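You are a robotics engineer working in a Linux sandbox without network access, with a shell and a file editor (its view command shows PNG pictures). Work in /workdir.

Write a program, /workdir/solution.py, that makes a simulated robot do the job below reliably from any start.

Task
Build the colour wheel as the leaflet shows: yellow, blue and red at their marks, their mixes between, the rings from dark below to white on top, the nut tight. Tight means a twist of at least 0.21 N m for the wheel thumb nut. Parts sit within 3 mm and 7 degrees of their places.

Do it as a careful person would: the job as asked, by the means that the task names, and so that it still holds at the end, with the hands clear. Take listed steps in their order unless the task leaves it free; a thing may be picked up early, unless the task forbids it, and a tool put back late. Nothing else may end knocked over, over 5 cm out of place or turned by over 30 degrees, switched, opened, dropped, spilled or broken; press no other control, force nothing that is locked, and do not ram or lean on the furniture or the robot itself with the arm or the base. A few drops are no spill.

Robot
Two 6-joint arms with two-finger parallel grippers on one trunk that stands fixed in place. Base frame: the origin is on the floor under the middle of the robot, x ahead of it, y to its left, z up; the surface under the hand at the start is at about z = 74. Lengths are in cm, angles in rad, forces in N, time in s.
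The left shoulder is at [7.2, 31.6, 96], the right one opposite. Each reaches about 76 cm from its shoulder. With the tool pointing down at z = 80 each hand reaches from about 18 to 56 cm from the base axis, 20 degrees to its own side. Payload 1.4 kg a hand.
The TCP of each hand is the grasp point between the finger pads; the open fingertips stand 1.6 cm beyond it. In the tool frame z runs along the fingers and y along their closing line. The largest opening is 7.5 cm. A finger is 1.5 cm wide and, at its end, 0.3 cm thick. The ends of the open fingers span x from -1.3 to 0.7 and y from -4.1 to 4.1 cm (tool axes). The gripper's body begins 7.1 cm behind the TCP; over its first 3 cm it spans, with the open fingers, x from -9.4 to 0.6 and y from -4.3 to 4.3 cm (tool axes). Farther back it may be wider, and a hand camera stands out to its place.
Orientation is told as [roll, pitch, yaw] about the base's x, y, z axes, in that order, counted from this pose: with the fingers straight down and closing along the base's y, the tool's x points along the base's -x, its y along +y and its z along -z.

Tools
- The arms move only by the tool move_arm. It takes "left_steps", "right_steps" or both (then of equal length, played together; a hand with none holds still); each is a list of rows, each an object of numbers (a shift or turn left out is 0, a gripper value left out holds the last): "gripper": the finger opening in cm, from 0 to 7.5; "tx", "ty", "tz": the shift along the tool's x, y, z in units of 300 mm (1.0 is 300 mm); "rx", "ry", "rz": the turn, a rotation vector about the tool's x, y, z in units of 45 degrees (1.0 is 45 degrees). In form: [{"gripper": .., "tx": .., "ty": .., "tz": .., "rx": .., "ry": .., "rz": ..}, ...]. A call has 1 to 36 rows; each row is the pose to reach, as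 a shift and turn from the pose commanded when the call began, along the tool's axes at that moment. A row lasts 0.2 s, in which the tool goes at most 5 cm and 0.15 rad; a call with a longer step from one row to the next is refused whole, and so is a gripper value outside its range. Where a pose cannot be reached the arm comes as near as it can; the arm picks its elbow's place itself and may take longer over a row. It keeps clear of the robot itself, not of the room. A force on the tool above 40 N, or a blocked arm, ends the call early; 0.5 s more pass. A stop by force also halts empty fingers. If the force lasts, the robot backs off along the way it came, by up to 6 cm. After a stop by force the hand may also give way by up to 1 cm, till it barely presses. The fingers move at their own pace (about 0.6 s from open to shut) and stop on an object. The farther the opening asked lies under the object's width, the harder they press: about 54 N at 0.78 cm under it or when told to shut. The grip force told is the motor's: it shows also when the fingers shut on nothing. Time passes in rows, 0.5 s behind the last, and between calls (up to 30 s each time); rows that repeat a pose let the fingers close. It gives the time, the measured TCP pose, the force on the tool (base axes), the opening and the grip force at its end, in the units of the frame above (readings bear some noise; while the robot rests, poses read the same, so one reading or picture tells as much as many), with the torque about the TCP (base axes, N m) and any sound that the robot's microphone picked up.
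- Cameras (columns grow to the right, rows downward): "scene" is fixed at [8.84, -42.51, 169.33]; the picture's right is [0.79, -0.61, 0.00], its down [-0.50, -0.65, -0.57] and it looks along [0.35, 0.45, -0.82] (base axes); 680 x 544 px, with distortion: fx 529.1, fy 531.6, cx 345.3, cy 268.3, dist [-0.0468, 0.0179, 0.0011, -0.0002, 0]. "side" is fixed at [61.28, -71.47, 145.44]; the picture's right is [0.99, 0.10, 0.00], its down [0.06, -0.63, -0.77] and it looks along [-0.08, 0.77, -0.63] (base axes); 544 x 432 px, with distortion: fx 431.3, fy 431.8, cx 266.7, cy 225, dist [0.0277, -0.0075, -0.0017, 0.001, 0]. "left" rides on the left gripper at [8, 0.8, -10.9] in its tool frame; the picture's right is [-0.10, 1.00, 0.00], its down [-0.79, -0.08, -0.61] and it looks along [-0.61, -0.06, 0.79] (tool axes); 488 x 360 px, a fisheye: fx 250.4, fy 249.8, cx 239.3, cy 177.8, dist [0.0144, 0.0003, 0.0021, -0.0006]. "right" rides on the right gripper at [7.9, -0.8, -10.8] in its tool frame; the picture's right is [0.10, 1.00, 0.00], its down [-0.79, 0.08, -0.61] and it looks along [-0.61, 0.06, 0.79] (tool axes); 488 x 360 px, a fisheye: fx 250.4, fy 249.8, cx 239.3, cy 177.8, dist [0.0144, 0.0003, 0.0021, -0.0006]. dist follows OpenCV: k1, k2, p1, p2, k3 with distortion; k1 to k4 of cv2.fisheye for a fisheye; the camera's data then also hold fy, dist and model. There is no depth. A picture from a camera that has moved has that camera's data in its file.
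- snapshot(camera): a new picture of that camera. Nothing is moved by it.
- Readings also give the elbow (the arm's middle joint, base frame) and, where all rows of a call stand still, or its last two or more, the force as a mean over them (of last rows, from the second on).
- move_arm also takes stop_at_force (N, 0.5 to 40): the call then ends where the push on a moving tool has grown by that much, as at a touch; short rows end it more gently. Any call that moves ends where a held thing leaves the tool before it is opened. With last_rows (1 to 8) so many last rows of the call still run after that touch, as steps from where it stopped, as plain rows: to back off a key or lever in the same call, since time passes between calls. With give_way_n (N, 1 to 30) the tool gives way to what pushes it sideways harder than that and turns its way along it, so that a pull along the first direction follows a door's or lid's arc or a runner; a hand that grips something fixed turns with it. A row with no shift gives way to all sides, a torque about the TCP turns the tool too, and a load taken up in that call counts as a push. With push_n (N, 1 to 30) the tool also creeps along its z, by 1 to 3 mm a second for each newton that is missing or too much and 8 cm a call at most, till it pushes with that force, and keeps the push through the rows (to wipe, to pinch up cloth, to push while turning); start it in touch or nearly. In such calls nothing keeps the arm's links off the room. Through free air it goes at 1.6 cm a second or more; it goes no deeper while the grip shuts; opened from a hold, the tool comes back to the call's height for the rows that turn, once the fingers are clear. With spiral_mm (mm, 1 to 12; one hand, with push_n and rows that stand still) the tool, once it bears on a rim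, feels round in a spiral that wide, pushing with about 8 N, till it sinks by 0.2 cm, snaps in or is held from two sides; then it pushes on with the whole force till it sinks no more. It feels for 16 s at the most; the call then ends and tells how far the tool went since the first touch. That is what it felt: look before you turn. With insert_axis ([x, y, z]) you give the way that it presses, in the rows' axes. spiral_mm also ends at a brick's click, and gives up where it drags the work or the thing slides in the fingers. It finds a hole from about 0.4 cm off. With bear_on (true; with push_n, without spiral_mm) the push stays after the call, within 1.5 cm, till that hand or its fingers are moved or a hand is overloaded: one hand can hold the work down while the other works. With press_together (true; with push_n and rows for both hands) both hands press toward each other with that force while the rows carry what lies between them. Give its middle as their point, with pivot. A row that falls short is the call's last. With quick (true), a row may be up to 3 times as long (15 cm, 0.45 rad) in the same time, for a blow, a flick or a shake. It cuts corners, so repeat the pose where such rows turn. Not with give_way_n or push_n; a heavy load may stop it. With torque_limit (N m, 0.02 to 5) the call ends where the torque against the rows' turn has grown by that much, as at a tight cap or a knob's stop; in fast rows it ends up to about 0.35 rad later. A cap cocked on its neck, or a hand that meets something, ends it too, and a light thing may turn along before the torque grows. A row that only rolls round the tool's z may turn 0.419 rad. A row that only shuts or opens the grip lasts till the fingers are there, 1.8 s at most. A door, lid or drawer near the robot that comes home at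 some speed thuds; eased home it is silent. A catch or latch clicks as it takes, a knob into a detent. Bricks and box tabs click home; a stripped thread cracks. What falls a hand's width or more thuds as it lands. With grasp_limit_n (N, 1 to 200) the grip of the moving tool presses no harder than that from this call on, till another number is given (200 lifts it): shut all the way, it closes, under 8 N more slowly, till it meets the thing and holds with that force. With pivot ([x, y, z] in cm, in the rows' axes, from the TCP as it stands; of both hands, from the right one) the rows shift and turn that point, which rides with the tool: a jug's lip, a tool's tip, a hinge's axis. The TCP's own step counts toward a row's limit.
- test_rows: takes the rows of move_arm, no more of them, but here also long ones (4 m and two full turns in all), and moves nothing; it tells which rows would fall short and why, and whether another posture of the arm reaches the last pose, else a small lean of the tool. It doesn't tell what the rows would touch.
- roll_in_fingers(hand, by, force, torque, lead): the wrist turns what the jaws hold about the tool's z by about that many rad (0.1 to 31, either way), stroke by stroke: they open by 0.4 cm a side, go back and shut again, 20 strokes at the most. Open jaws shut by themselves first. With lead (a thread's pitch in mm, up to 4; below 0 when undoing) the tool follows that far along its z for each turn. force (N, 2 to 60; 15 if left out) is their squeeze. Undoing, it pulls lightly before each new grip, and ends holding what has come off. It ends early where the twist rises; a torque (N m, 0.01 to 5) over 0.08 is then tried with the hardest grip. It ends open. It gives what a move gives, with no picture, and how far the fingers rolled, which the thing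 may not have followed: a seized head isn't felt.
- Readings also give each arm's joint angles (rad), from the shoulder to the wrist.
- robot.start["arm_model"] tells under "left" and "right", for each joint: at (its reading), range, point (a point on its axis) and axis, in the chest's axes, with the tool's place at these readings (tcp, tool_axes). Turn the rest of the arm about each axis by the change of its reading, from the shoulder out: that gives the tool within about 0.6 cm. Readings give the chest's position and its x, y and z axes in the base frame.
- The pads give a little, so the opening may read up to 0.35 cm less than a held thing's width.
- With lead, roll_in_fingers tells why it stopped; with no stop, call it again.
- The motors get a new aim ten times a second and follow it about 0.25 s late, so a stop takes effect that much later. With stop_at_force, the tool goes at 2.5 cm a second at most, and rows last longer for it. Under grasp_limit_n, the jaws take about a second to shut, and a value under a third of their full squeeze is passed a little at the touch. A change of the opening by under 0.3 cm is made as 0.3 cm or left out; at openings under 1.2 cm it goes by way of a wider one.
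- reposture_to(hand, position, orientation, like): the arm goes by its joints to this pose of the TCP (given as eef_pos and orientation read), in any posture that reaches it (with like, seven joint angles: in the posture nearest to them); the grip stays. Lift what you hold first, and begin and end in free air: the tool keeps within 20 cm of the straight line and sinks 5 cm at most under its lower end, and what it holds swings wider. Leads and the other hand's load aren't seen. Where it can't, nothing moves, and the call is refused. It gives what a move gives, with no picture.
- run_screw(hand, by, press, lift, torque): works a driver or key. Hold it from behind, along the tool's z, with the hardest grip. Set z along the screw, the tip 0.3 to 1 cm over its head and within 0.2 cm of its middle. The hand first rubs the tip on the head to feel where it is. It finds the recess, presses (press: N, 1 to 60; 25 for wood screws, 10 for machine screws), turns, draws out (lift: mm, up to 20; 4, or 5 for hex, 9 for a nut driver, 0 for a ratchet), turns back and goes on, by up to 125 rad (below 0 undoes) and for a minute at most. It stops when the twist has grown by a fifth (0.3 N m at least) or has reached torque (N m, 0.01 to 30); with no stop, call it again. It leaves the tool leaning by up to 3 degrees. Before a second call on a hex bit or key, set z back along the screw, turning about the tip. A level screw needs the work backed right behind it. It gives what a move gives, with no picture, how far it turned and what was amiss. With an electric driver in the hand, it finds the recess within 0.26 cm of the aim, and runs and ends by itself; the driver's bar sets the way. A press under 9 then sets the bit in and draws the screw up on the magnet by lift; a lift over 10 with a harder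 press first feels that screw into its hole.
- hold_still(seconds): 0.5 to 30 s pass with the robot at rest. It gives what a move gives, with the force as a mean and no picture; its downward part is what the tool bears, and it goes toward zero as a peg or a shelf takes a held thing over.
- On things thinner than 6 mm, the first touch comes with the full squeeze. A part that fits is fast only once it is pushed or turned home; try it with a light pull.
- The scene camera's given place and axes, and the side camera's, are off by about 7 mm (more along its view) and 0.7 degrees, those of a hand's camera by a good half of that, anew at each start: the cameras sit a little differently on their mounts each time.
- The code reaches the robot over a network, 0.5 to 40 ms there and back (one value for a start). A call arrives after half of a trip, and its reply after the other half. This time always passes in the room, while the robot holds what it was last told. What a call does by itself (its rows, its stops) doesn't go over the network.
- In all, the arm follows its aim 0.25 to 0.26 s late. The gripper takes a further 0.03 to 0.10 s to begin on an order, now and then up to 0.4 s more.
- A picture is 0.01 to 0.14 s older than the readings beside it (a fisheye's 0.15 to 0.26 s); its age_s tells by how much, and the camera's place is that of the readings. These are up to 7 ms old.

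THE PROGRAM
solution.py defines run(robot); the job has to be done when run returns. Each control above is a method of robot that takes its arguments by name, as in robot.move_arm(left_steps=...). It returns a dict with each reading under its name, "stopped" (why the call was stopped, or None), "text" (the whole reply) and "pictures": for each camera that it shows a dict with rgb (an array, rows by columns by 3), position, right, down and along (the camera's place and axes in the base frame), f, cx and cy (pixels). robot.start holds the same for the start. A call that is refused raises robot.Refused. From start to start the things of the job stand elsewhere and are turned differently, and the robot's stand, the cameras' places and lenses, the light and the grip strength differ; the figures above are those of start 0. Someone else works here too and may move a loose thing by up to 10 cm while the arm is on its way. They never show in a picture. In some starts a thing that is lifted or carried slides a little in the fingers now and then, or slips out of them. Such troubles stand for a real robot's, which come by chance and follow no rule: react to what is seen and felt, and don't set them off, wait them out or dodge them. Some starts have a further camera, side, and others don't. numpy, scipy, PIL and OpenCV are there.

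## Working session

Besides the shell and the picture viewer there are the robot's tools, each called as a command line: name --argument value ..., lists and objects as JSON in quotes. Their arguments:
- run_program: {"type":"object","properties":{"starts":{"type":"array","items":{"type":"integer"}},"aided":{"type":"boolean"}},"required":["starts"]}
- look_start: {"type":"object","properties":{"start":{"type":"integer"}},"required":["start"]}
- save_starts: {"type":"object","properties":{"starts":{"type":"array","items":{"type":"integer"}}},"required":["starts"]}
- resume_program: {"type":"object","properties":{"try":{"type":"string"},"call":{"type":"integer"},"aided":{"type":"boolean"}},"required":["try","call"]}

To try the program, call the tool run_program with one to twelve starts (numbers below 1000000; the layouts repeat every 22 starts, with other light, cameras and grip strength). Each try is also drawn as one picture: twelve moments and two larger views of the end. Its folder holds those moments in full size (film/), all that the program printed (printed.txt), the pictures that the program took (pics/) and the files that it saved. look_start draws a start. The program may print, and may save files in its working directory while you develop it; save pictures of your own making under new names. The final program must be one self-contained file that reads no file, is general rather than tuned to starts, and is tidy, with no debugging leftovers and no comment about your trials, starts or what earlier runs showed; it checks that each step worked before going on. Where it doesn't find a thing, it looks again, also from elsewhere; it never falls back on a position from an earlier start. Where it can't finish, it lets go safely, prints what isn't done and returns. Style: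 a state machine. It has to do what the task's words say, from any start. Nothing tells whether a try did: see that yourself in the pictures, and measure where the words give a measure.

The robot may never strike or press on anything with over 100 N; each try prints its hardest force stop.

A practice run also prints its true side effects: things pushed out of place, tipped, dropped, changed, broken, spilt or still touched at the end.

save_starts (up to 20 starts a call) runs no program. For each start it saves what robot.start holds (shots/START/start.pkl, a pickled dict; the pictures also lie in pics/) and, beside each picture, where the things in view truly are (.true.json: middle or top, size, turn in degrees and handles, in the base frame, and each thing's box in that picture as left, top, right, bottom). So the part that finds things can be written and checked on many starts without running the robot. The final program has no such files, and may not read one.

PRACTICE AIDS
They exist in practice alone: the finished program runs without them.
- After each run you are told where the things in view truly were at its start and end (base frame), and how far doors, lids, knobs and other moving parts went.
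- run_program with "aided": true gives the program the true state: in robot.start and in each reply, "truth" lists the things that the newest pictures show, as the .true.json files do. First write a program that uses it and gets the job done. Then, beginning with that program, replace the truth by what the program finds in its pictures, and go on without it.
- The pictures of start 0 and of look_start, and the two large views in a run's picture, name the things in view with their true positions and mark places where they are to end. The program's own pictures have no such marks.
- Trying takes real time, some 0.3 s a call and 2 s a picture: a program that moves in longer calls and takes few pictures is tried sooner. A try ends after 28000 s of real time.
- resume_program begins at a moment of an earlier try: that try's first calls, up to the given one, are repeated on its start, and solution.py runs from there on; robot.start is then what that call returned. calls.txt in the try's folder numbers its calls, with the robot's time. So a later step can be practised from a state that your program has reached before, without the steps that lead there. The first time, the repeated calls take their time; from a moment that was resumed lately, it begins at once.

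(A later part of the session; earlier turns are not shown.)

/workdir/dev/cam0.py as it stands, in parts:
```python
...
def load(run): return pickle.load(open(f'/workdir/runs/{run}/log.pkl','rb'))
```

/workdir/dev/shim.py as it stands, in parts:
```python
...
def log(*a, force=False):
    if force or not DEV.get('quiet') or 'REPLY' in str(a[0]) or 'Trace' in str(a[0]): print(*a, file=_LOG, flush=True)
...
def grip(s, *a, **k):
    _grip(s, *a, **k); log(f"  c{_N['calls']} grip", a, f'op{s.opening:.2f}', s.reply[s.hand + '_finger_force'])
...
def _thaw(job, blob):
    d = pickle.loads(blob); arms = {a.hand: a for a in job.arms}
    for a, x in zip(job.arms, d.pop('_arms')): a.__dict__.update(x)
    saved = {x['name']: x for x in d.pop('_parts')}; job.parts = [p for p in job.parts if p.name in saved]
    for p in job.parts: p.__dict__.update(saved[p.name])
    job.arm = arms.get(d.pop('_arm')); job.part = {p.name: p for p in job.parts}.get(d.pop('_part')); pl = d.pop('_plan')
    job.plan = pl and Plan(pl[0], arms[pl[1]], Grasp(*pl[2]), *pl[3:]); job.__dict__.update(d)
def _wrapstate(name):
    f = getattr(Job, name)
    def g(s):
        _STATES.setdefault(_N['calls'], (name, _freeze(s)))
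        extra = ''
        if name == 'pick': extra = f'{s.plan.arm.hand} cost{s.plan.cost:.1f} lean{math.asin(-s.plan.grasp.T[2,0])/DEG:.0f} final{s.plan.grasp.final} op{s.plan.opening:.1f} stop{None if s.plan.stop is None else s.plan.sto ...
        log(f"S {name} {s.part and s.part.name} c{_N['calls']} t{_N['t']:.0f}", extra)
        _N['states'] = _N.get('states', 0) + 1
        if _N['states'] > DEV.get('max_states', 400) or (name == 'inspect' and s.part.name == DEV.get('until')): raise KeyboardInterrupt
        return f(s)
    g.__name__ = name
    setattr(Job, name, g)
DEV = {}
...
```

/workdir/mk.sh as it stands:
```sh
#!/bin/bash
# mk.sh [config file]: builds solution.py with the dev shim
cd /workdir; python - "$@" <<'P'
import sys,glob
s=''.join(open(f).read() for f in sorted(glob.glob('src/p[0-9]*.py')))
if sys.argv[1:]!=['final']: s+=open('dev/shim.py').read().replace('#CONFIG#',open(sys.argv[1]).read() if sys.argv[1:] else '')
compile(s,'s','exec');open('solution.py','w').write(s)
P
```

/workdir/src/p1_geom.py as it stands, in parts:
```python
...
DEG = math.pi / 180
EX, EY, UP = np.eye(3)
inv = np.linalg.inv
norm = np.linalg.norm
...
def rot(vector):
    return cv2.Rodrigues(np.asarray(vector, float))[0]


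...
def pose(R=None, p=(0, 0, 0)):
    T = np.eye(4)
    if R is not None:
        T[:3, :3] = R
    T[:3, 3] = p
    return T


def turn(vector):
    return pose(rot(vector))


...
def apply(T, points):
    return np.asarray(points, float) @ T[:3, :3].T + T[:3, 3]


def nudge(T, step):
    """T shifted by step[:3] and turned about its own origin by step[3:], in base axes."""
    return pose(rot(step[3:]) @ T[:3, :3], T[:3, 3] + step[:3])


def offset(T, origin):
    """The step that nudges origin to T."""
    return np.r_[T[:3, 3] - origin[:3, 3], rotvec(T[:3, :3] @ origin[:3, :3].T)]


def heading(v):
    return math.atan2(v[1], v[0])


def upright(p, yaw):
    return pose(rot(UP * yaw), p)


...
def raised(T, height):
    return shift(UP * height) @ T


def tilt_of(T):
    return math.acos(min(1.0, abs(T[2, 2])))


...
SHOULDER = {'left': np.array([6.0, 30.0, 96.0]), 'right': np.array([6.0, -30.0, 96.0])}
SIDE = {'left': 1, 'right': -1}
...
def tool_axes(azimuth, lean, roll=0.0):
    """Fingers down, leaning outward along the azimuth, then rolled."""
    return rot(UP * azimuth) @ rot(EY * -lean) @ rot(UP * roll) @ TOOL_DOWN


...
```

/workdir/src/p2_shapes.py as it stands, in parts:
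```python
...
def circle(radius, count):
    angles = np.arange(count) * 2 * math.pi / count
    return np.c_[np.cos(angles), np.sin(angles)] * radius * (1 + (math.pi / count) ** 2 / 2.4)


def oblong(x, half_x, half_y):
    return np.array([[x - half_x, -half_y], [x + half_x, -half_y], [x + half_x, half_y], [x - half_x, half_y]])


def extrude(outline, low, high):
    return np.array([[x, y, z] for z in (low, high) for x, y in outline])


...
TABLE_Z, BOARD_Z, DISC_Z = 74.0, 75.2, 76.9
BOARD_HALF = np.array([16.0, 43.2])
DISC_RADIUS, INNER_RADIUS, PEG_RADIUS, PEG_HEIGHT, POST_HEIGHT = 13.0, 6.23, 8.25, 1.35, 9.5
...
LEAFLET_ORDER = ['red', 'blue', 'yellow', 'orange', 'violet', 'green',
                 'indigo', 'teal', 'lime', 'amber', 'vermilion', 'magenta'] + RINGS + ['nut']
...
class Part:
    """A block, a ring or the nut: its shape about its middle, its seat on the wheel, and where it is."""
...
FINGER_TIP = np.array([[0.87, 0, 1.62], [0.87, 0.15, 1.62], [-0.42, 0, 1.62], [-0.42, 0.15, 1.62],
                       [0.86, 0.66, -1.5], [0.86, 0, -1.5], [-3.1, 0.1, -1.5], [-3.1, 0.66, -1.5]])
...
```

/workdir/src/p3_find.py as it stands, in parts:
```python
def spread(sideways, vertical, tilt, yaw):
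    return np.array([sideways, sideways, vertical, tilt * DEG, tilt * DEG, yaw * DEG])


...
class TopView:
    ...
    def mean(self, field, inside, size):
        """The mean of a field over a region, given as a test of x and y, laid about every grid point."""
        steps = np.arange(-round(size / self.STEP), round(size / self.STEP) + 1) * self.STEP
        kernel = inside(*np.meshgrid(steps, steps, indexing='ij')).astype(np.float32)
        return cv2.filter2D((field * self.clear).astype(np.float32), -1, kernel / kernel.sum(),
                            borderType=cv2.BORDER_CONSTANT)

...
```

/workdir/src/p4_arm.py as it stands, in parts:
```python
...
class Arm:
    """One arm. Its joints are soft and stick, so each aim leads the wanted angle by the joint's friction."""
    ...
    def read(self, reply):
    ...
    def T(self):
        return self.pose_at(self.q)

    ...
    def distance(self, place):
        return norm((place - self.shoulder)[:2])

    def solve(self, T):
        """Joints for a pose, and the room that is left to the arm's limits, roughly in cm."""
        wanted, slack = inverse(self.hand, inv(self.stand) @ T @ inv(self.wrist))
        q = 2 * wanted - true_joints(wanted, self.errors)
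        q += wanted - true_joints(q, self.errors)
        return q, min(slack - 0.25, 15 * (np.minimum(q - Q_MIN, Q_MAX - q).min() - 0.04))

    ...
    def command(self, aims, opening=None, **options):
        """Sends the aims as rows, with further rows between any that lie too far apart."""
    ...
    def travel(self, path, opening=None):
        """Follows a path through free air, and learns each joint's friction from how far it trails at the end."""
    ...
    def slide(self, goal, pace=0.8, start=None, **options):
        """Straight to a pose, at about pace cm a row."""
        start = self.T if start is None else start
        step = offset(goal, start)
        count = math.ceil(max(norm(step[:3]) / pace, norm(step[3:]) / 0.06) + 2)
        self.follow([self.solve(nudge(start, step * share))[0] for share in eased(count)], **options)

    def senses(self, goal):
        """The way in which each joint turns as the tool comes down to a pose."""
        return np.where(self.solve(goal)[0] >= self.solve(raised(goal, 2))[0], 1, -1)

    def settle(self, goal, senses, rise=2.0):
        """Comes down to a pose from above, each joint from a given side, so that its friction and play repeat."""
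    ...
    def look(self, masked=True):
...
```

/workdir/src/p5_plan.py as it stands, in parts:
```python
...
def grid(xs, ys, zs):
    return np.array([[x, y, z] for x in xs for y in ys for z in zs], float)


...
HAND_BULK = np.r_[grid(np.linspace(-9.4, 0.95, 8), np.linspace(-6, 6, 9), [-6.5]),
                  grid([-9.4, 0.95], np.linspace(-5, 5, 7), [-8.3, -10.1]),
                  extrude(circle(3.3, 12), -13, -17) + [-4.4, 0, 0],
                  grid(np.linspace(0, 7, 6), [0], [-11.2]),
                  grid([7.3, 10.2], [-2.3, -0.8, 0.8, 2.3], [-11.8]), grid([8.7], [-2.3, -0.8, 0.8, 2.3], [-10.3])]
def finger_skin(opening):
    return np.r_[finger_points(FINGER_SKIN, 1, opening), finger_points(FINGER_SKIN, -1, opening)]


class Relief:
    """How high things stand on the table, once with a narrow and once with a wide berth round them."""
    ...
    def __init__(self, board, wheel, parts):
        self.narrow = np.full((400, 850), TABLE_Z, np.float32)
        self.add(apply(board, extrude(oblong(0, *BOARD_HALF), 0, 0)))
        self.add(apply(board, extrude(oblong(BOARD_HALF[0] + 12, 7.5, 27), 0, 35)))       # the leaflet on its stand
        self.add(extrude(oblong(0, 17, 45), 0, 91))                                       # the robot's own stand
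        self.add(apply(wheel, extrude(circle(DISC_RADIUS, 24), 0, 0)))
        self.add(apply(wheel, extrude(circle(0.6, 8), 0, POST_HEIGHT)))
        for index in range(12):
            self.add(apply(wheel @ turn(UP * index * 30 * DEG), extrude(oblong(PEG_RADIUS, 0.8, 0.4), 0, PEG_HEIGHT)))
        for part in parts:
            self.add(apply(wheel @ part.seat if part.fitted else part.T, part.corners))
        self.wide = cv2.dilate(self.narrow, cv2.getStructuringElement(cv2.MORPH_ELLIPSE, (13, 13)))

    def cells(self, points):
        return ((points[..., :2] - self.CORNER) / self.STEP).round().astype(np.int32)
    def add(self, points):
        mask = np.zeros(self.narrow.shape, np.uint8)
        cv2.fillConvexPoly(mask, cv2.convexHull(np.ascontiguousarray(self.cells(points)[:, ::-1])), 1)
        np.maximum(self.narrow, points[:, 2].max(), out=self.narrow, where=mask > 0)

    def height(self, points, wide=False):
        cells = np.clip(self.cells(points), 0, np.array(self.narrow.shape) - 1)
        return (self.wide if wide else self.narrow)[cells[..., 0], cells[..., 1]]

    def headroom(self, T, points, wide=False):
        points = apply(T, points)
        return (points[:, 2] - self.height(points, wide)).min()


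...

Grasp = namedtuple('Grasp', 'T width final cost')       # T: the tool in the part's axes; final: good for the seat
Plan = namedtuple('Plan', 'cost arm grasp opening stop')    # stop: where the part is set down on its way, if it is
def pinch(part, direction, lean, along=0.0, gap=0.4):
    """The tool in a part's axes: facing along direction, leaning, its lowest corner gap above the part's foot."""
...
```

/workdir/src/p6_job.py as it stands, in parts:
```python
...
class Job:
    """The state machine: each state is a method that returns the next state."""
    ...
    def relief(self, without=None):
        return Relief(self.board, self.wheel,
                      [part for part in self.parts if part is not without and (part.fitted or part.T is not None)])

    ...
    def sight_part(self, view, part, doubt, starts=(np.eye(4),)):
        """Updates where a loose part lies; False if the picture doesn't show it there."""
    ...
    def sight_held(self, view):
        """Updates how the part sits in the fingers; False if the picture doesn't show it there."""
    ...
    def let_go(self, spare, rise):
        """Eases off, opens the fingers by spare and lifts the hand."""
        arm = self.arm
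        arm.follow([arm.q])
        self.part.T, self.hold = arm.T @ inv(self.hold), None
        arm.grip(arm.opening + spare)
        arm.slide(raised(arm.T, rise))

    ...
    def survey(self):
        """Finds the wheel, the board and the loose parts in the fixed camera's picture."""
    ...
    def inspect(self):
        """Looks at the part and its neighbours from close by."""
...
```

```bash
cd /workdir; python - <<'P'
exec(open('/workdir/dev/base.py').read())
D=pickle.load(open(f'/workdir/runs/012_start1/rec.pkl','rb'))
for c in D['cmd'][-2:]:
    print(c['call'],'q',c['q'],'trail',((c['aim']-c['q'])*1000).round(),c['reply']['left_torque'],c['reply']['left_ft_force'])
for run in ('007_start1','010_start6'):
  D=pickle.load(open(f'/workdir/runs/{run}/rec.pkl','rb'))
  for c in D['cmd']:
    if c['force'] is not None and c['force'][2]>2: print(c['call'],c['force'],'trail',((c['aim']-c['q'])*1000).round(),c['reply'][c['hand']+'_ft_force'])
P
cat > dev/c6.py <<'P'
def _exp(s):
    P={p.name:p for p in s.parts}
    for name,lean,along,lim in DEV['trials']:
        part=s.part=P[name];DEV['quiet']=1
        if Job.inspect.__wrapped__(s)==s.survey:
            Job.survey.__wrapped__(s);Job.inspect.__wrapped__(s)
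        arm=s.arm;G=pinch(part,0,lean*DEG,along,.4);w=2*abs(part.corners[:,1]).mean()
        if arm.solve(raised(part.T@G,3))[1]<0: log(name,lean,'unreachable',part.T[:3,3],heading(part.T[:3,0])/DEG,force=True);continue
        s.travel(arm,raised(part.T@G,4),7.0);s.sight_part(arm.look(),part,spread(.4,.4,4,5))
        goal=part.T@G;arm.settle(goal,arm.senses(goal),2.6);miss=offset(goal,arm.T)
        if norm(miss[:3])>.3: arm.settle(nudge(goal,np.clip(miss,-.6,.6)),arm.senses(goal),2.6)
        rel=offset(inv(part.T)@arm.T,G)/_U;before=part.T;T0=arm.T
        arm.grip(0,lim);op=arm.opening;f=arm.reply[arm.hand+'_finger_force'];moved=offset(arm.T,T0)[:3]
        s.hold=inv(part.T)@arm.T;h0=s.hold;ok=s.sight_held(arm.look());d1=offset(inv(s.hold),inv(h0))/_U
        arm.slide(raised(arm.T,2));arm.command([arm.aim]*10);op2=arm.opening;ok2=s.sight_held(arm.look());d2=offset(inv(s.hold),inv(h0))/_U
        log(name,lean,along,lim,'rel',rel[:3],f'w{w:.2f} op{op:.2f}/{op2:.2f} f{f}','hand moved',moved,ok,d1,ok2,d2,f"c{_N['calls']}",force=True)
        if ok2: arm.slide(raised(before,-.2)@s.hold,pace=.5)
        s.let_go(2,4);part.T=before
    return s.finish
Job.exp=_exp
DEV.update(resume=('007_start1',69),state='exp',trials=[('teal',35,0,200),('teal',50,0,200),('teal',50,-.8,200),('orange',35,0,200),('orange',50,-.8,200),('orange',50,0,15),('vermilion',35,0,15),('vermilion',45,0,15),('vermilion',50,-.8,15),('vermilion',45,0,200),('vermilion',35,0,200)])
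P
sed -i 's/    g.__name__ = name$/    g.__name__ = name; g.__wrapped__ = f/' dev/shim.py
python - <<'P'
s=open('/workdir/dev/shim.py').read()
s=s.replace("    for a, x in zip(job.arms, d.pop('_arms')): a.__dict__.update(x)","    for a, x in zip(job.arms, d.pop('_arms')): a.__dict__.update(x); a.astray = x.get('astray', False)")
open('/workdir/dev/shim.py','w').write(s)
P
./mk.sh dev/c6.py
```

```text
474 q [-0.82  0.81  1.42  0.26  1.4  -0.17] trail [ -67.   19.  -43. -128.   92.  -37.] [-0.23, 0.16, -0.02] [-1.9, 11.3, 0.5]
475 q [-0.82  0.81  1.42  0.27  1.4  -0.18] trail [0. 0. 0. 0. 0. 0.] [-0.1, 0.12, 0.02] [0.7, 0.1, 1.9]
59 [-7.  0.  3.] trail [-46. -46.  19.  83.  76.  -2.] [9.3, 1.8, -5.5]
60 [-10.51  -1.27   3.  ] trail [-55. -36.  -2. 105. 143.   3.] [7.0, 4.9, -4.9]
```

resume_program --try "007_start1" --call 69

```text
start 1: the program ran to its end; ended at 546 s after 173 calls; force stops 0; side effects: none; picture: runs/018_start1/film.png
truly, at the start (base frame, cm): wheel base middle [54.0, 1.0, 80.8], turned -90.0 degrees; yellow colour block middle [53.5, 29.6, 76.1], turned -130.0 degrees; lime colour block middle [45.1, -30.2, 76.1], turned 57.0 degrees; green colour block middle [38.3, 18.7, 75.8], turned 171.0 degrees; teal colour block middle [52.9, -19.0, 76.1], turned -99.0 degrees; blue colour block middle [48.6, 43.6, 76.1], turned 93.0 degrees; indigo colour block middle [39.6, -44.8, 74.9], turned 72.0 degrees; violet colour block middle [66.6, 21.7, 76.1], turned -47.0 degrees; magenta colour block middle [69.7, -42.9, 75.9], turned -124.0 degrees; red colour block middle [38.7, -17.2, 75.8], turned -164.0 degrees; vermilion colour block middle [67.5, 32.5, 76.1], turned -86.0 degrees; orange colour block middle [60.7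, -25.9, 76.1], turned -94.0 degrees; amber colour block middle [36.9, 30.0, 75.5], turned -47.0 degrees; black tone ring middle [62.0, -19.0, 76.0], turned -90.0 degrees; umber tone ring middle [53.0, 21.0, 76.0], turned -90.0 degrees; ochre tone ring middle [51.9, -45.3, 74.8], turned 55.0 degrees
truly, at the end (base frame, cm): wheel base middle [47.8, 1.2, 80.8], turned -81.0 degrees; yellow colour block middle [53.2, 29.5, 76.1], turned -130.0 degrees; lime colour block middle [44.9, -30.3, 76.1], turned 57.0 degrees; green colour block middle [38.0, 18.6, 75.8], turned 172.0 degrees; teal colour block middle [61.6, -18.4, 76.1], turned -54.0 degrees; blue colour block middle [48.3, 43.6, 76.1], turned 94.0 degrees; indigo colour block middle [39.6, -44.8, 74.9], turned 72.0 degrees; violet colour block middle [66.3, 21.7, 76.1], turned -47.0 degrees; magenta colour block middle [69.5, -43.0, 75.8], turned -123.0 degrees; red colour block middle [38.4, -17.3, 75.8], turned -163.0 degrees; vermilion colour block middle [68.0, 33.1, 76.1], turned -84.0 degrees; orange colour block middle [72.7, -24.2, 75.7], turned -86.0 degrees; amber colour block middle [36.6, 30.0, 75.5], turned -48.0 degrees; black tone ring middle [67.1, -16.3, 76.0], turned -99.0 degrees; umber tone ring middle [52.7, 21.0, 76.0], turned -90.0 degrees; ochre tone ring middle [51.9, -45.3, 74.8], turned 55.0 degrees
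Not done: red, blue, yellow, orange, violet, green, indigo, teal, lime, amber, vermilion, magenta, black, umber, ochre, sand, white, nut
```

```bash
cd /workdir; cut -c1-260 runs/018_start1/log.txt | tr -s ' '
```

```text
teal 35 0 200 rel [ 0.02 -0.14 0.02] w4.20 op4.54/4.54 f51.5 hand moved [ 0.06 -0.02 -0.01] True [-0.18 -0.07 0.04 0.15 -0.49 0.29] True [-0.19 -0.08 0.01 0.06 0.38 0.92] c81
teal 50 0 200 rel [0.05 0.02 0.07] w4.20 op0.00/0.00 f27.6 hand moved [-0.03 -0.05 -0.02] False [0. 0. 0. 0. 0. 0.] False [0. 0. 0. 0. 0. 0.] c96
teal 50 -0.8 200 rel [ 0.02 -0.02 -0.05] w4.20 op0.00/0.00 f40.2 hand moved [-0.02 -0. -0.09] False [0. 0. 0. 0. 0. 0.] False [0. 0. 0. 0. 0. 0.] c114
orange 35 0 200 rel [0.06 0.04 0.02] w4.39 op0.00/0.00 f36.1 hand moved [-0.18 -0.01 -0.28] True [-0.88 0.08 -0.44 -6.97 19.79 -4.68] False [-0.88 0.08 -0.44 -6.97 19.79 -4.68] c128
orange 50 -0.8 200 rel [ 0. -0.27 -0.1 ] w4.39 op0.00/0.00 f38.7 hand moved [0.03 0.18 0.03] False [0. 0. 0. 0. 0. 0.] False [0. 0. 0. 0. 0. 0.] c145
orange 50 0 15 rel [-0.04 -0.03 0.24] w4.39 op4.60/4.60 f11.9 hand moved [-0.06 -0.06 -0.26] True [-0.26 -0.05 0.05 0.11 5.47 0.31] True [-0.27 -0.06 0.13 0.07 4.87 0.72] c162
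vermilion 35 0 15 rel [-0.3 0.13 -0.39] w4.20 op4.51/4.51 f12.9 hand moved [ 0.03 -0.15 -0.04] True [-0.1 -0.07 0.04 -0.28 0.03 -0.33] True [-0.08 -0.07 0.04 -0.33 0.43 -0.33] c178
vermilion 45 0 15 rel [-0.05 0.18 0.34] w4.20 op4.58/4.58 f10.8 hand moved [-0.03 -0. -0.14] True [-0.21 0.2 0.04 -0.04 -0.35 0.1 ] True [-0.19 0.2 0.01 -0.1 -0.7 0.25] c193
vermilion 50 -0.8 15 rel [-0.33 0.27 -0.38] w4.20 op4.08/4.08 f12.8 hand moved [ 0.08 -0.09 0.07] True [-0.13 0.02 -0.08 -0.03 1.05 0.12] True [ 0.08 0.1 -0.08 1.52 4.7 1.38] c208
vermilion 45 0 200 rel [-0.22 -0.02 -0.06] w4.20 op4.49/4.47 f52.0 hand moved [-0. 0.09 0. ] True [-0.03 0.05 0.03 -0.38 -1.71 0.19] True [-0.04 0.06 -0.02 -0.5 -0.23 0.26] c223
vermilion 35 0 200 rel [-0.02 0.01 -0.2 ] w4.20 op4.53/4.51 f51.4 hand moved [-0. 0.03 0. ] True [-0.1 -0.05 0.01 -0.3 0.75 -0.49] True [-0.14 -0.05 0.09 -0.53 0.12 -0.97] c238
```

```bash
cd /workdir; cp -r src src_old1; python - <<'P'
s=open('src/p5_plan.py').read()
a=s.index("Grasp = namedtuple")
head=s[:a]
head=head.replace('''        self.add(apply(board, extrude(oblong(0, *BOARD_HALF), 0, 0)))
        self.add(apply(board, extrude(oblong(BOARD_HALF[0] + 12, 7.5, 27), 0, 35)))       # the leaflet on its stand
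        self.add(extrude(oblong(0, 17, 45), 0, 91))                                       # the robot's own stand
        self.add(apply(wheel, extrude(circle(DISC_RADIUS, 24), 0, 0)))
        self.add(apply(wheel, extrude(circle(0.6, 8), 0, POST_HEIGHT)))
        for index in range(12):
            self.add(apply(wheel @ turn(UP * index * 30 * DEG), extrude(oblong(PEG_RADIUS, 0.8, 0.4), 0, PEG_HEIGHT)))
''','''        self.add(extrude(oblong(0, 17, 45), 0, 91))                                       # the robot's own stand
        if board is not None:
            self.add(apply(board, extrude(oblong(0, *BOARD_HALF), 0, 0)))
            self.add(apply(board, extrude(oblong(BOARD_HALF[0] + 12, 7.5, 27), 0, 35)))   # the leaflet behind it
        if wheel is not None:
            self.add(apply(wheel, extrude(circle(DISC_RADIUS, 24), 0, 0)))
            self.add(apply(wheel, extrude(circle(0.6, 8), 0, POST_HEIGHT)))
            for angle in np.arange(12) * 30 * DEG:
                self.add(apply(wheel @ turn(UP * angle), extrude(oblong(PEG_RADIUS, 0.8, 0.4), 0, PEG_HEIGHT)))
''')
tail='''Grasp = namedtuple('Grasp', 'T width final cost')           # T: the tool in the part's axes; final: fit for the seat
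Plan = namedtuple('Plan', 'cost arm grasp opening direct')  # direct: the part isn't set down on its way


def pinch(part, direction, lean, along=0.0, gap=0.4):
    """The tool in a part's axes, its lowest corner gap above the part's foot, and the width between its fingers."""
    R = tool_axes(0, lean)
    tip = FINGER_TIP[[0, 2]] @ R.T
    place = np.array([along - 0.8 * math.sin(lean), 0, gap - part.height / 2 - tip[:, 2].min()])
    outline = part.body.edges['point'] @ rot(UP * direction)
    ahead = outline[:, 0] - place[0]
    across = outline[(ahead < tip[1, 0] + 0.9) & (ahead > tip[0, 0] - 0.5 - 1.5 * math.tan(lean)), 1]
    place[1] = (across.min() + across.max()) / 2
    return turn(UP * direction) @ pose(R, place), np.ptp(across)


def square_grasps(part):
    """Ways to hold a part for fitting it: a block by its inner and outer face, the nut with the wrist above it."""
    if part.round:
        ways = [(k * 15 * DEG, 0, 0.35) for k in range(24)]
    else:
        ways = [(side * 90 * DEG, along, gap) for side in (1, -1)
                for along, gap in ((0, 0.4), (0.5, 0.4), (-0.5, 0.4), (0, 0.75))]
    return [Grasp(pinch(part, direction, degrees * DEG, along, gap)[0], part.width,
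                  part.name != 'nut' or 15 <= degrees <= 25, ((degrees - 10) / 25) ** 2 + 2 * abs(along) + 3 * gap - 1)
            for degrees in range(-15, 56, 5) for direction, along, gap in ways]


def fetching_grasps(part):
    """Further ways to hold a part, good only for bringing it to a better place."""
    found = []
    for degrees in range(0, 86, 5):
        for direction in np.arange(0, 360, 15):
            skew = 0 if part.round else abs((direction + 45) % 90 - 45)
            for along, gap in ((0, 0.4), (0, 0.8), (-0.5, 0.4), (-0.5, 0.8), (-1, 0.4), (-1, 0.8)):
                if skew <= 15 and (along == 0 or not part.round) and (along == 0 or degrees >= 30):
                    cost = 1 + min(degrees, 50) / 40 + skew / 8 + 2 * along ** 2 + 2 * gap - 0.8
                    found.append(Grasp(*pinch(part, direction * DEG, degrees * DEG, along, gap), False, cost))
    return found


def strain(arm, T, rise=3.5):
    """A cost for working at a pose and above it: small in the middle of the arm's range, infinite outside."""
    q, room = arm.solve(T)
    if room > 0:
        room = min(room, arm.solve(raised(T, rise))[1])
    if room <= 0:
        return math.inf
    return 1.5 / (room + 0.1) + 0.15 * (q[4] - math.pi / 2) ** 2 + 0.05 * q[5] ** 2 + 0.25 * max(0, tilt_of(T) / DEG - 40)


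def free_opening(relief, T, width, spares=(1.8, 1.3, 0.9)):
    """The opening with which the hand can stand round a part without touching anything else, if there is one."""
    if relief.headroom(T, HAND_BULK, wide=True) > 0.4:
        for opening in np.minimum(7.5, np.add(width, spares)):
            if opening >= width + min(spares) and min(relief.headroom(T, finger_skin(gap))
                                                      for gap in (opening + 0.4, width + 0.2)) > 0.1:
                return opening
    return None


def seating(arm, relief, wheel, part, hold):
    """The cost of bringing a part to its seat with the tool at hold, and the part's pose on the wheel when let go."""
    if not part.round:
        T = wheel @ part.seat @ hold
        cost = strain(arm, T)
        return (cost if cost < math.inf and free_opening(relief, T, part.width, (0.6,)) else math.inf), part.seat
    rise = POST_HEIGHT + 2.5 - part.seat[2, 3]
    if part.name == 'nut':
        seat, sweep = nut_stroke(arm, raised(wheel @ part.seat, 1.5), hold)
        cost = strain(arm, seat @ hold, 2.5) + 2 * (MAX_SWEEP - sweep) if sweep > 50 * DEG else math.inf
        return cost, inv(wheel) @ seat
    seats = [turn(UP * k * 15 * DEG) @ part.seat for k in range(24)]
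    costs = [strain(arm, wheel @ seat @ hold, rise) for seat in seats]
    for index in np.argsort(costs)[:4]:
        for fall in np.arange(0, 3.7 if costs[index] < math.inf else 0, 0.4):
            seat = raised(seats[index], fall)
            if relief.headroom(wheel @ seat @ hold, HAND_BULK, wide=True) > 0.5:
                return costs[index] + 0.15 * fall, seat
    return math.inf, part.seat


MAX_SWEEP = 120 * DEG


def nut_stroke(arm, nut, hold):
    """The nut's pose where a stroke of the hand begins, and how far the hand can turn it clockwise from there."""
    middle = upright(nut[:3, 3], heading(nut[:3, 3] - arm.shoulder) - heading(hold[:3, 2]))
    for sweep in np.linspace(MAX_SWEEP, 0, 13):
        if min(arm.solve(middle @ turn(UP * side * sweep / 2) @ hold)[1] for side in (1, -1)) > 1.8:
            break
    return middle @ turn(UP * sweep / 2), sweep


def seat_options(arms, relief, wheel, part):
    """Each (cost, arm, grasp) with which the part can be brought to its seat, the cheapest first."""
    options, known = [], {}
    for index, grasp in enumerate(square_grasps(part)):
        for arm in arms if grasp.final else []:
            key = arm.hand, index // 24 if part.round else index
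            if key not in known:
                known[key] = seating(arm, relief, wheel, part, grasp.T)[0]
            if known[key] < math.inf:
                options.append((grasp.cost + known[key], arm, grasp))
    return sorted(options, key=lambda option: option[0])


def picks(options, relief, T, count, shunned=()):
    """The cheapest of some (cost, arm, grasp) with which a part lying at T can be taken."""
    ranked = [(cost + strain(arm, T @ grasp.T) + 3 * sum(norm((T @ grasp.T - S)[:3, :3]) < 0.3 for S in shunned),
               arm, grasp) for cost, arm, grasp in options if arm.distance(T[:3, 3]) < 75]
    found = []
    for cost, arm, grasp in sorted(ranked, key=lambda option: option[0]):
        opening = cost < math.inf and len(found) < count and free_opening(relief, T @ grasp.T, grasp.width)
        if opening:
            found.append(Plan(cost + max(0.0, grasp.width + 1.8 - opening), arm, grasp, opening, True))
    return sorted(found, key=lambda plan: plan.cost)


def clear_places(relief, part):
    """Places on the table or the board with nothing near, where the part could be set down."""
    around = np.c_[np.r_[circle(1.5, 6), circle(3.5, 12), circle(5.5, 20)], np.zeros(38)]
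    for place in grid(np.arange(25, 60, 3), np.arange(-44, 57, 4), [0]):
        floor = relief.height(place + around, wide=True)
        if floor.max() < BOARD_Z + 0.1 and np.ptp(relief.height(place + around[:18], wide=True)) < 0.1:
            yield place + UP * (relief.height(place) + part.height / 2)


def stance(part, hold):
    """How a held part meets a level floor: flat, or tipped where the hand would otherwise lie too low."""
    T = turn(hold[:3, 1] * max(0.0, math.acos(-hold[2, 2]) - 45 * DEG))
    return raised(T, -part.height / 2 - apply(T, part.corners)[:, 2].min())


def staging(arm, relief, part, hold, width, finals):
    """The cost of setting a held part down and taking it anew for its seat, and where it would lie."""
    held, places = stance(part, hold) @ hold, []
    finals = finals[:48 if part.round else 8]
    taker = finals[0][1] if finals else arm
    for place in clear_places(relief, part):
        yaw = heading(place - arm.shoulder) - heading(np.cross(held[:3, 1], UP))
        cost = strain(arm, upright(place, yaw) @ held) + norm(place - part.T[:3, 3]) / 30
        places.append((cost + abs(taker.distance(place) - 42) / 6, place, yaw))
    found = [(math.inf, None)]
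    for _, place, yaw in sorted(places, key=lambda entry: entry[0])[:16:2]:
        for stop in (upright(place, yaw + k * 22.5 * DEG) for k in range(-4, 5, 4 if part.round else 1)):
            cost = strain(arm, stop @ held) + norm(place - part.T[:3, 3]) / 60
            if cost < math.inf and free_opening(relief, stop @ held, width):
                found.append((cost + min([plan.cost for plan in picks(finals, relief, stop, 1)] + [30]), stop))
    return min(found, key=lambda entry: entry[0])


def make_plan(arms, relief, part, finals, shunned):
    """How to take a part: straight to its seat if that goes well, else to a better place. None: out of reach."""
    plans = picks(finals, relief, part.T, 4, shunned)
    if not plans or plans[0].cost > 6:
        options = [(grasp.cost, arm, grasp) for grasp in square_grasps(part) + fetching_grasps(part) for arm in arms]
        for plan in picks(options, relief, part.T, 6, shunned)[::3]:
            onward = staging(plan.arm, relief, part, plan.grasp.T, plan.grasp.width, finals)[0]
            plans.append(plan._replace(cost=plan.cost + 2 + onward, direct=False))
    return min((plan for plan in plans if plan.cost < math.inf), key=lambda plan: plan.cost, default=None)
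'''
open('src/p5_plan.py','w').write(head+tail)
P
cat > dev/t15.py <<'P'
exec(open('/workdir/dev/base.py').read())
L=pickle.load(open('/workdir/dev/lay.pkl','rb'))
class R: start=pickle.load(open('/workdir/shots/0/start.pkl','rb'))
arms=[Arm(R,h) for h in SIDE]
for n in range(int(sys.argv[1]),20,2):
    W,B,D=L[n];B=upright([W[0,3]+1.5,W[1,3],BOARD_Z],0);P=[Part(k) for k in LEAFLET_ORDER];W=W.copy();W[0,3]=45;out=[];t=time.time()
    for p in P:
        p.T=D[p.name]
        if p.name=='nut': p.T[2,3]=75.9
    for p in P:
        rel=Relief(B,W,[o for o in P if o is not p]);fin=seat_options(arms,rel,W,p)
        pl=make_plan(arms,rel,p,fin,[]);d=min(norm((p.T[:3,3]-s)[:2]) for s in SHOULDER.values())
        if pl is None: out.append(f'[{p.name}!{d:.0f},t{tilt_of(p.T)/DEG:.0f},{len(fin)}]')
        elif tilt_of(p.T@pl.grasp.T)>42*DEG or pl.cost>12 or p.name=='nut':
            G=p.T@pl.grasp.T;out.append(f"{p.name[:3]}:{pl.arm.hand[0]}L{tilt_of(G)/DEG:.0f}a{heading(np.cross(pl.grasp.T[:3,1],UP))/DEG:.0f}m{pl.arm.solve(G)[1]:.1f}c{pl.cost:.0f}{'' if pl.direct else '>'}")
        elif not pl.direct: out.append('>')
        p.fitted=True
    print(n,f'y{W[1,3]:.0f} {time.time()-t:.0f}s',*out,flush=True)
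P
(python dev/t15.py 0 > dev/o1 2>&1 &) ; python dev/t15.py 1 > dev/o2 2>&1; sleep 15; cat dev/o1 dev/o2 | sort -n
```

```text
0 y16 3s > > > ver:lL53a-165m0.5c15> mag:rL50a0m0.7c12> nut:rL20a15m6.8c3>
1 y1 3s > > > gre:rL48a90m1.3c4 > > > nut:rL25a0m11.9c1
2 y-2 4s ora:rL50a-15m1.0c15> vio:lL45a180m2.2c9> > > > > mag:rL50a90m1.6c11> nut:rL20a0m9.3c1
3 y6 3s > > [violet!68,t18,109] > [vermilion!67,t18,65] > nut:rL25a15m11.4c3
4 y6 3s > > > > > > nut:rL25a15m11.0c3
5 y6 4s > > > vio:lL48a75m1.5c12> > > ver:lL45a180m1.3c9> mag:rL45a180m1.1c10> nut:rL25a15m11.7c3
6 y6 4s > [orange!68,t21,48] vio:lL51a90m1.5c11> > > ver:lL50a15m1.7c12> > nut:rL25a15m10.6c3
7 y1 3s > ora:rL55a-90m1.2c13> vio:lL50a90m1.0c11 > > > nut:rL25a0m11.9c1
8 y6 2s ora:rL45a180m1.9c10> vio:lL51a-75m1.7c13> > nut:rL25a15m11.4c3
9 y11 4s > > > > ver:lL50a0m1.1c11> mag:rL45a0m1.8c9> nut:rL15a15m6.1c3>
10 y1 4s > > ora:rL45a-15m2.1c11> > > > ver:lL55a15m1.1c15> > nut:rL25a0m11.8c1
11 y6 3s > > > vio:lL45a0m1.5c10> > mag:rL45a90m2.1c9> nut:rL25a15m11.3c3
12 y16 4s > ora:rL45a90m1.7c9> vio:lL50a0m1.2c11> > > ver:lL55a75m0.7c15> mag:rL44a180m2.8c7> nut:rL15a15m4.7c3>
13 y16 3s > vio:lL45a-15m1.4c11> ver:lL55a-90m1.3c13> > nut:rL15a15m4.7c3>
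14 y-4 4s > ora:rL45a0m2.3c38> vio:lL45a180m1.5c9> > > > nut:rL25a0m3.9c1
15 y-4 3s > ora:rL45a0m3.9c9> > ver:lL45a0m2.1c9> nut:rL20a0m9.6c1
16 y-4 4s > > vio:lL45a-90m2.0c9> > > ver:lL45a-90m1.7c6 > nut:rL20a0m8.6c1
17 y11 4s > > vio:lL52a-90m1.0c12> ver:lL50a-15m2.1c12> mag:rL50a0m1.1c12> nut:rL15a15m6.2c3>
18 y6 3s > > vio:lL50a180m1.3c11> > > nut:rL25a0m10.5c3
19 y-4 3s > > > > > nut:rL20a0m11.4c1
```

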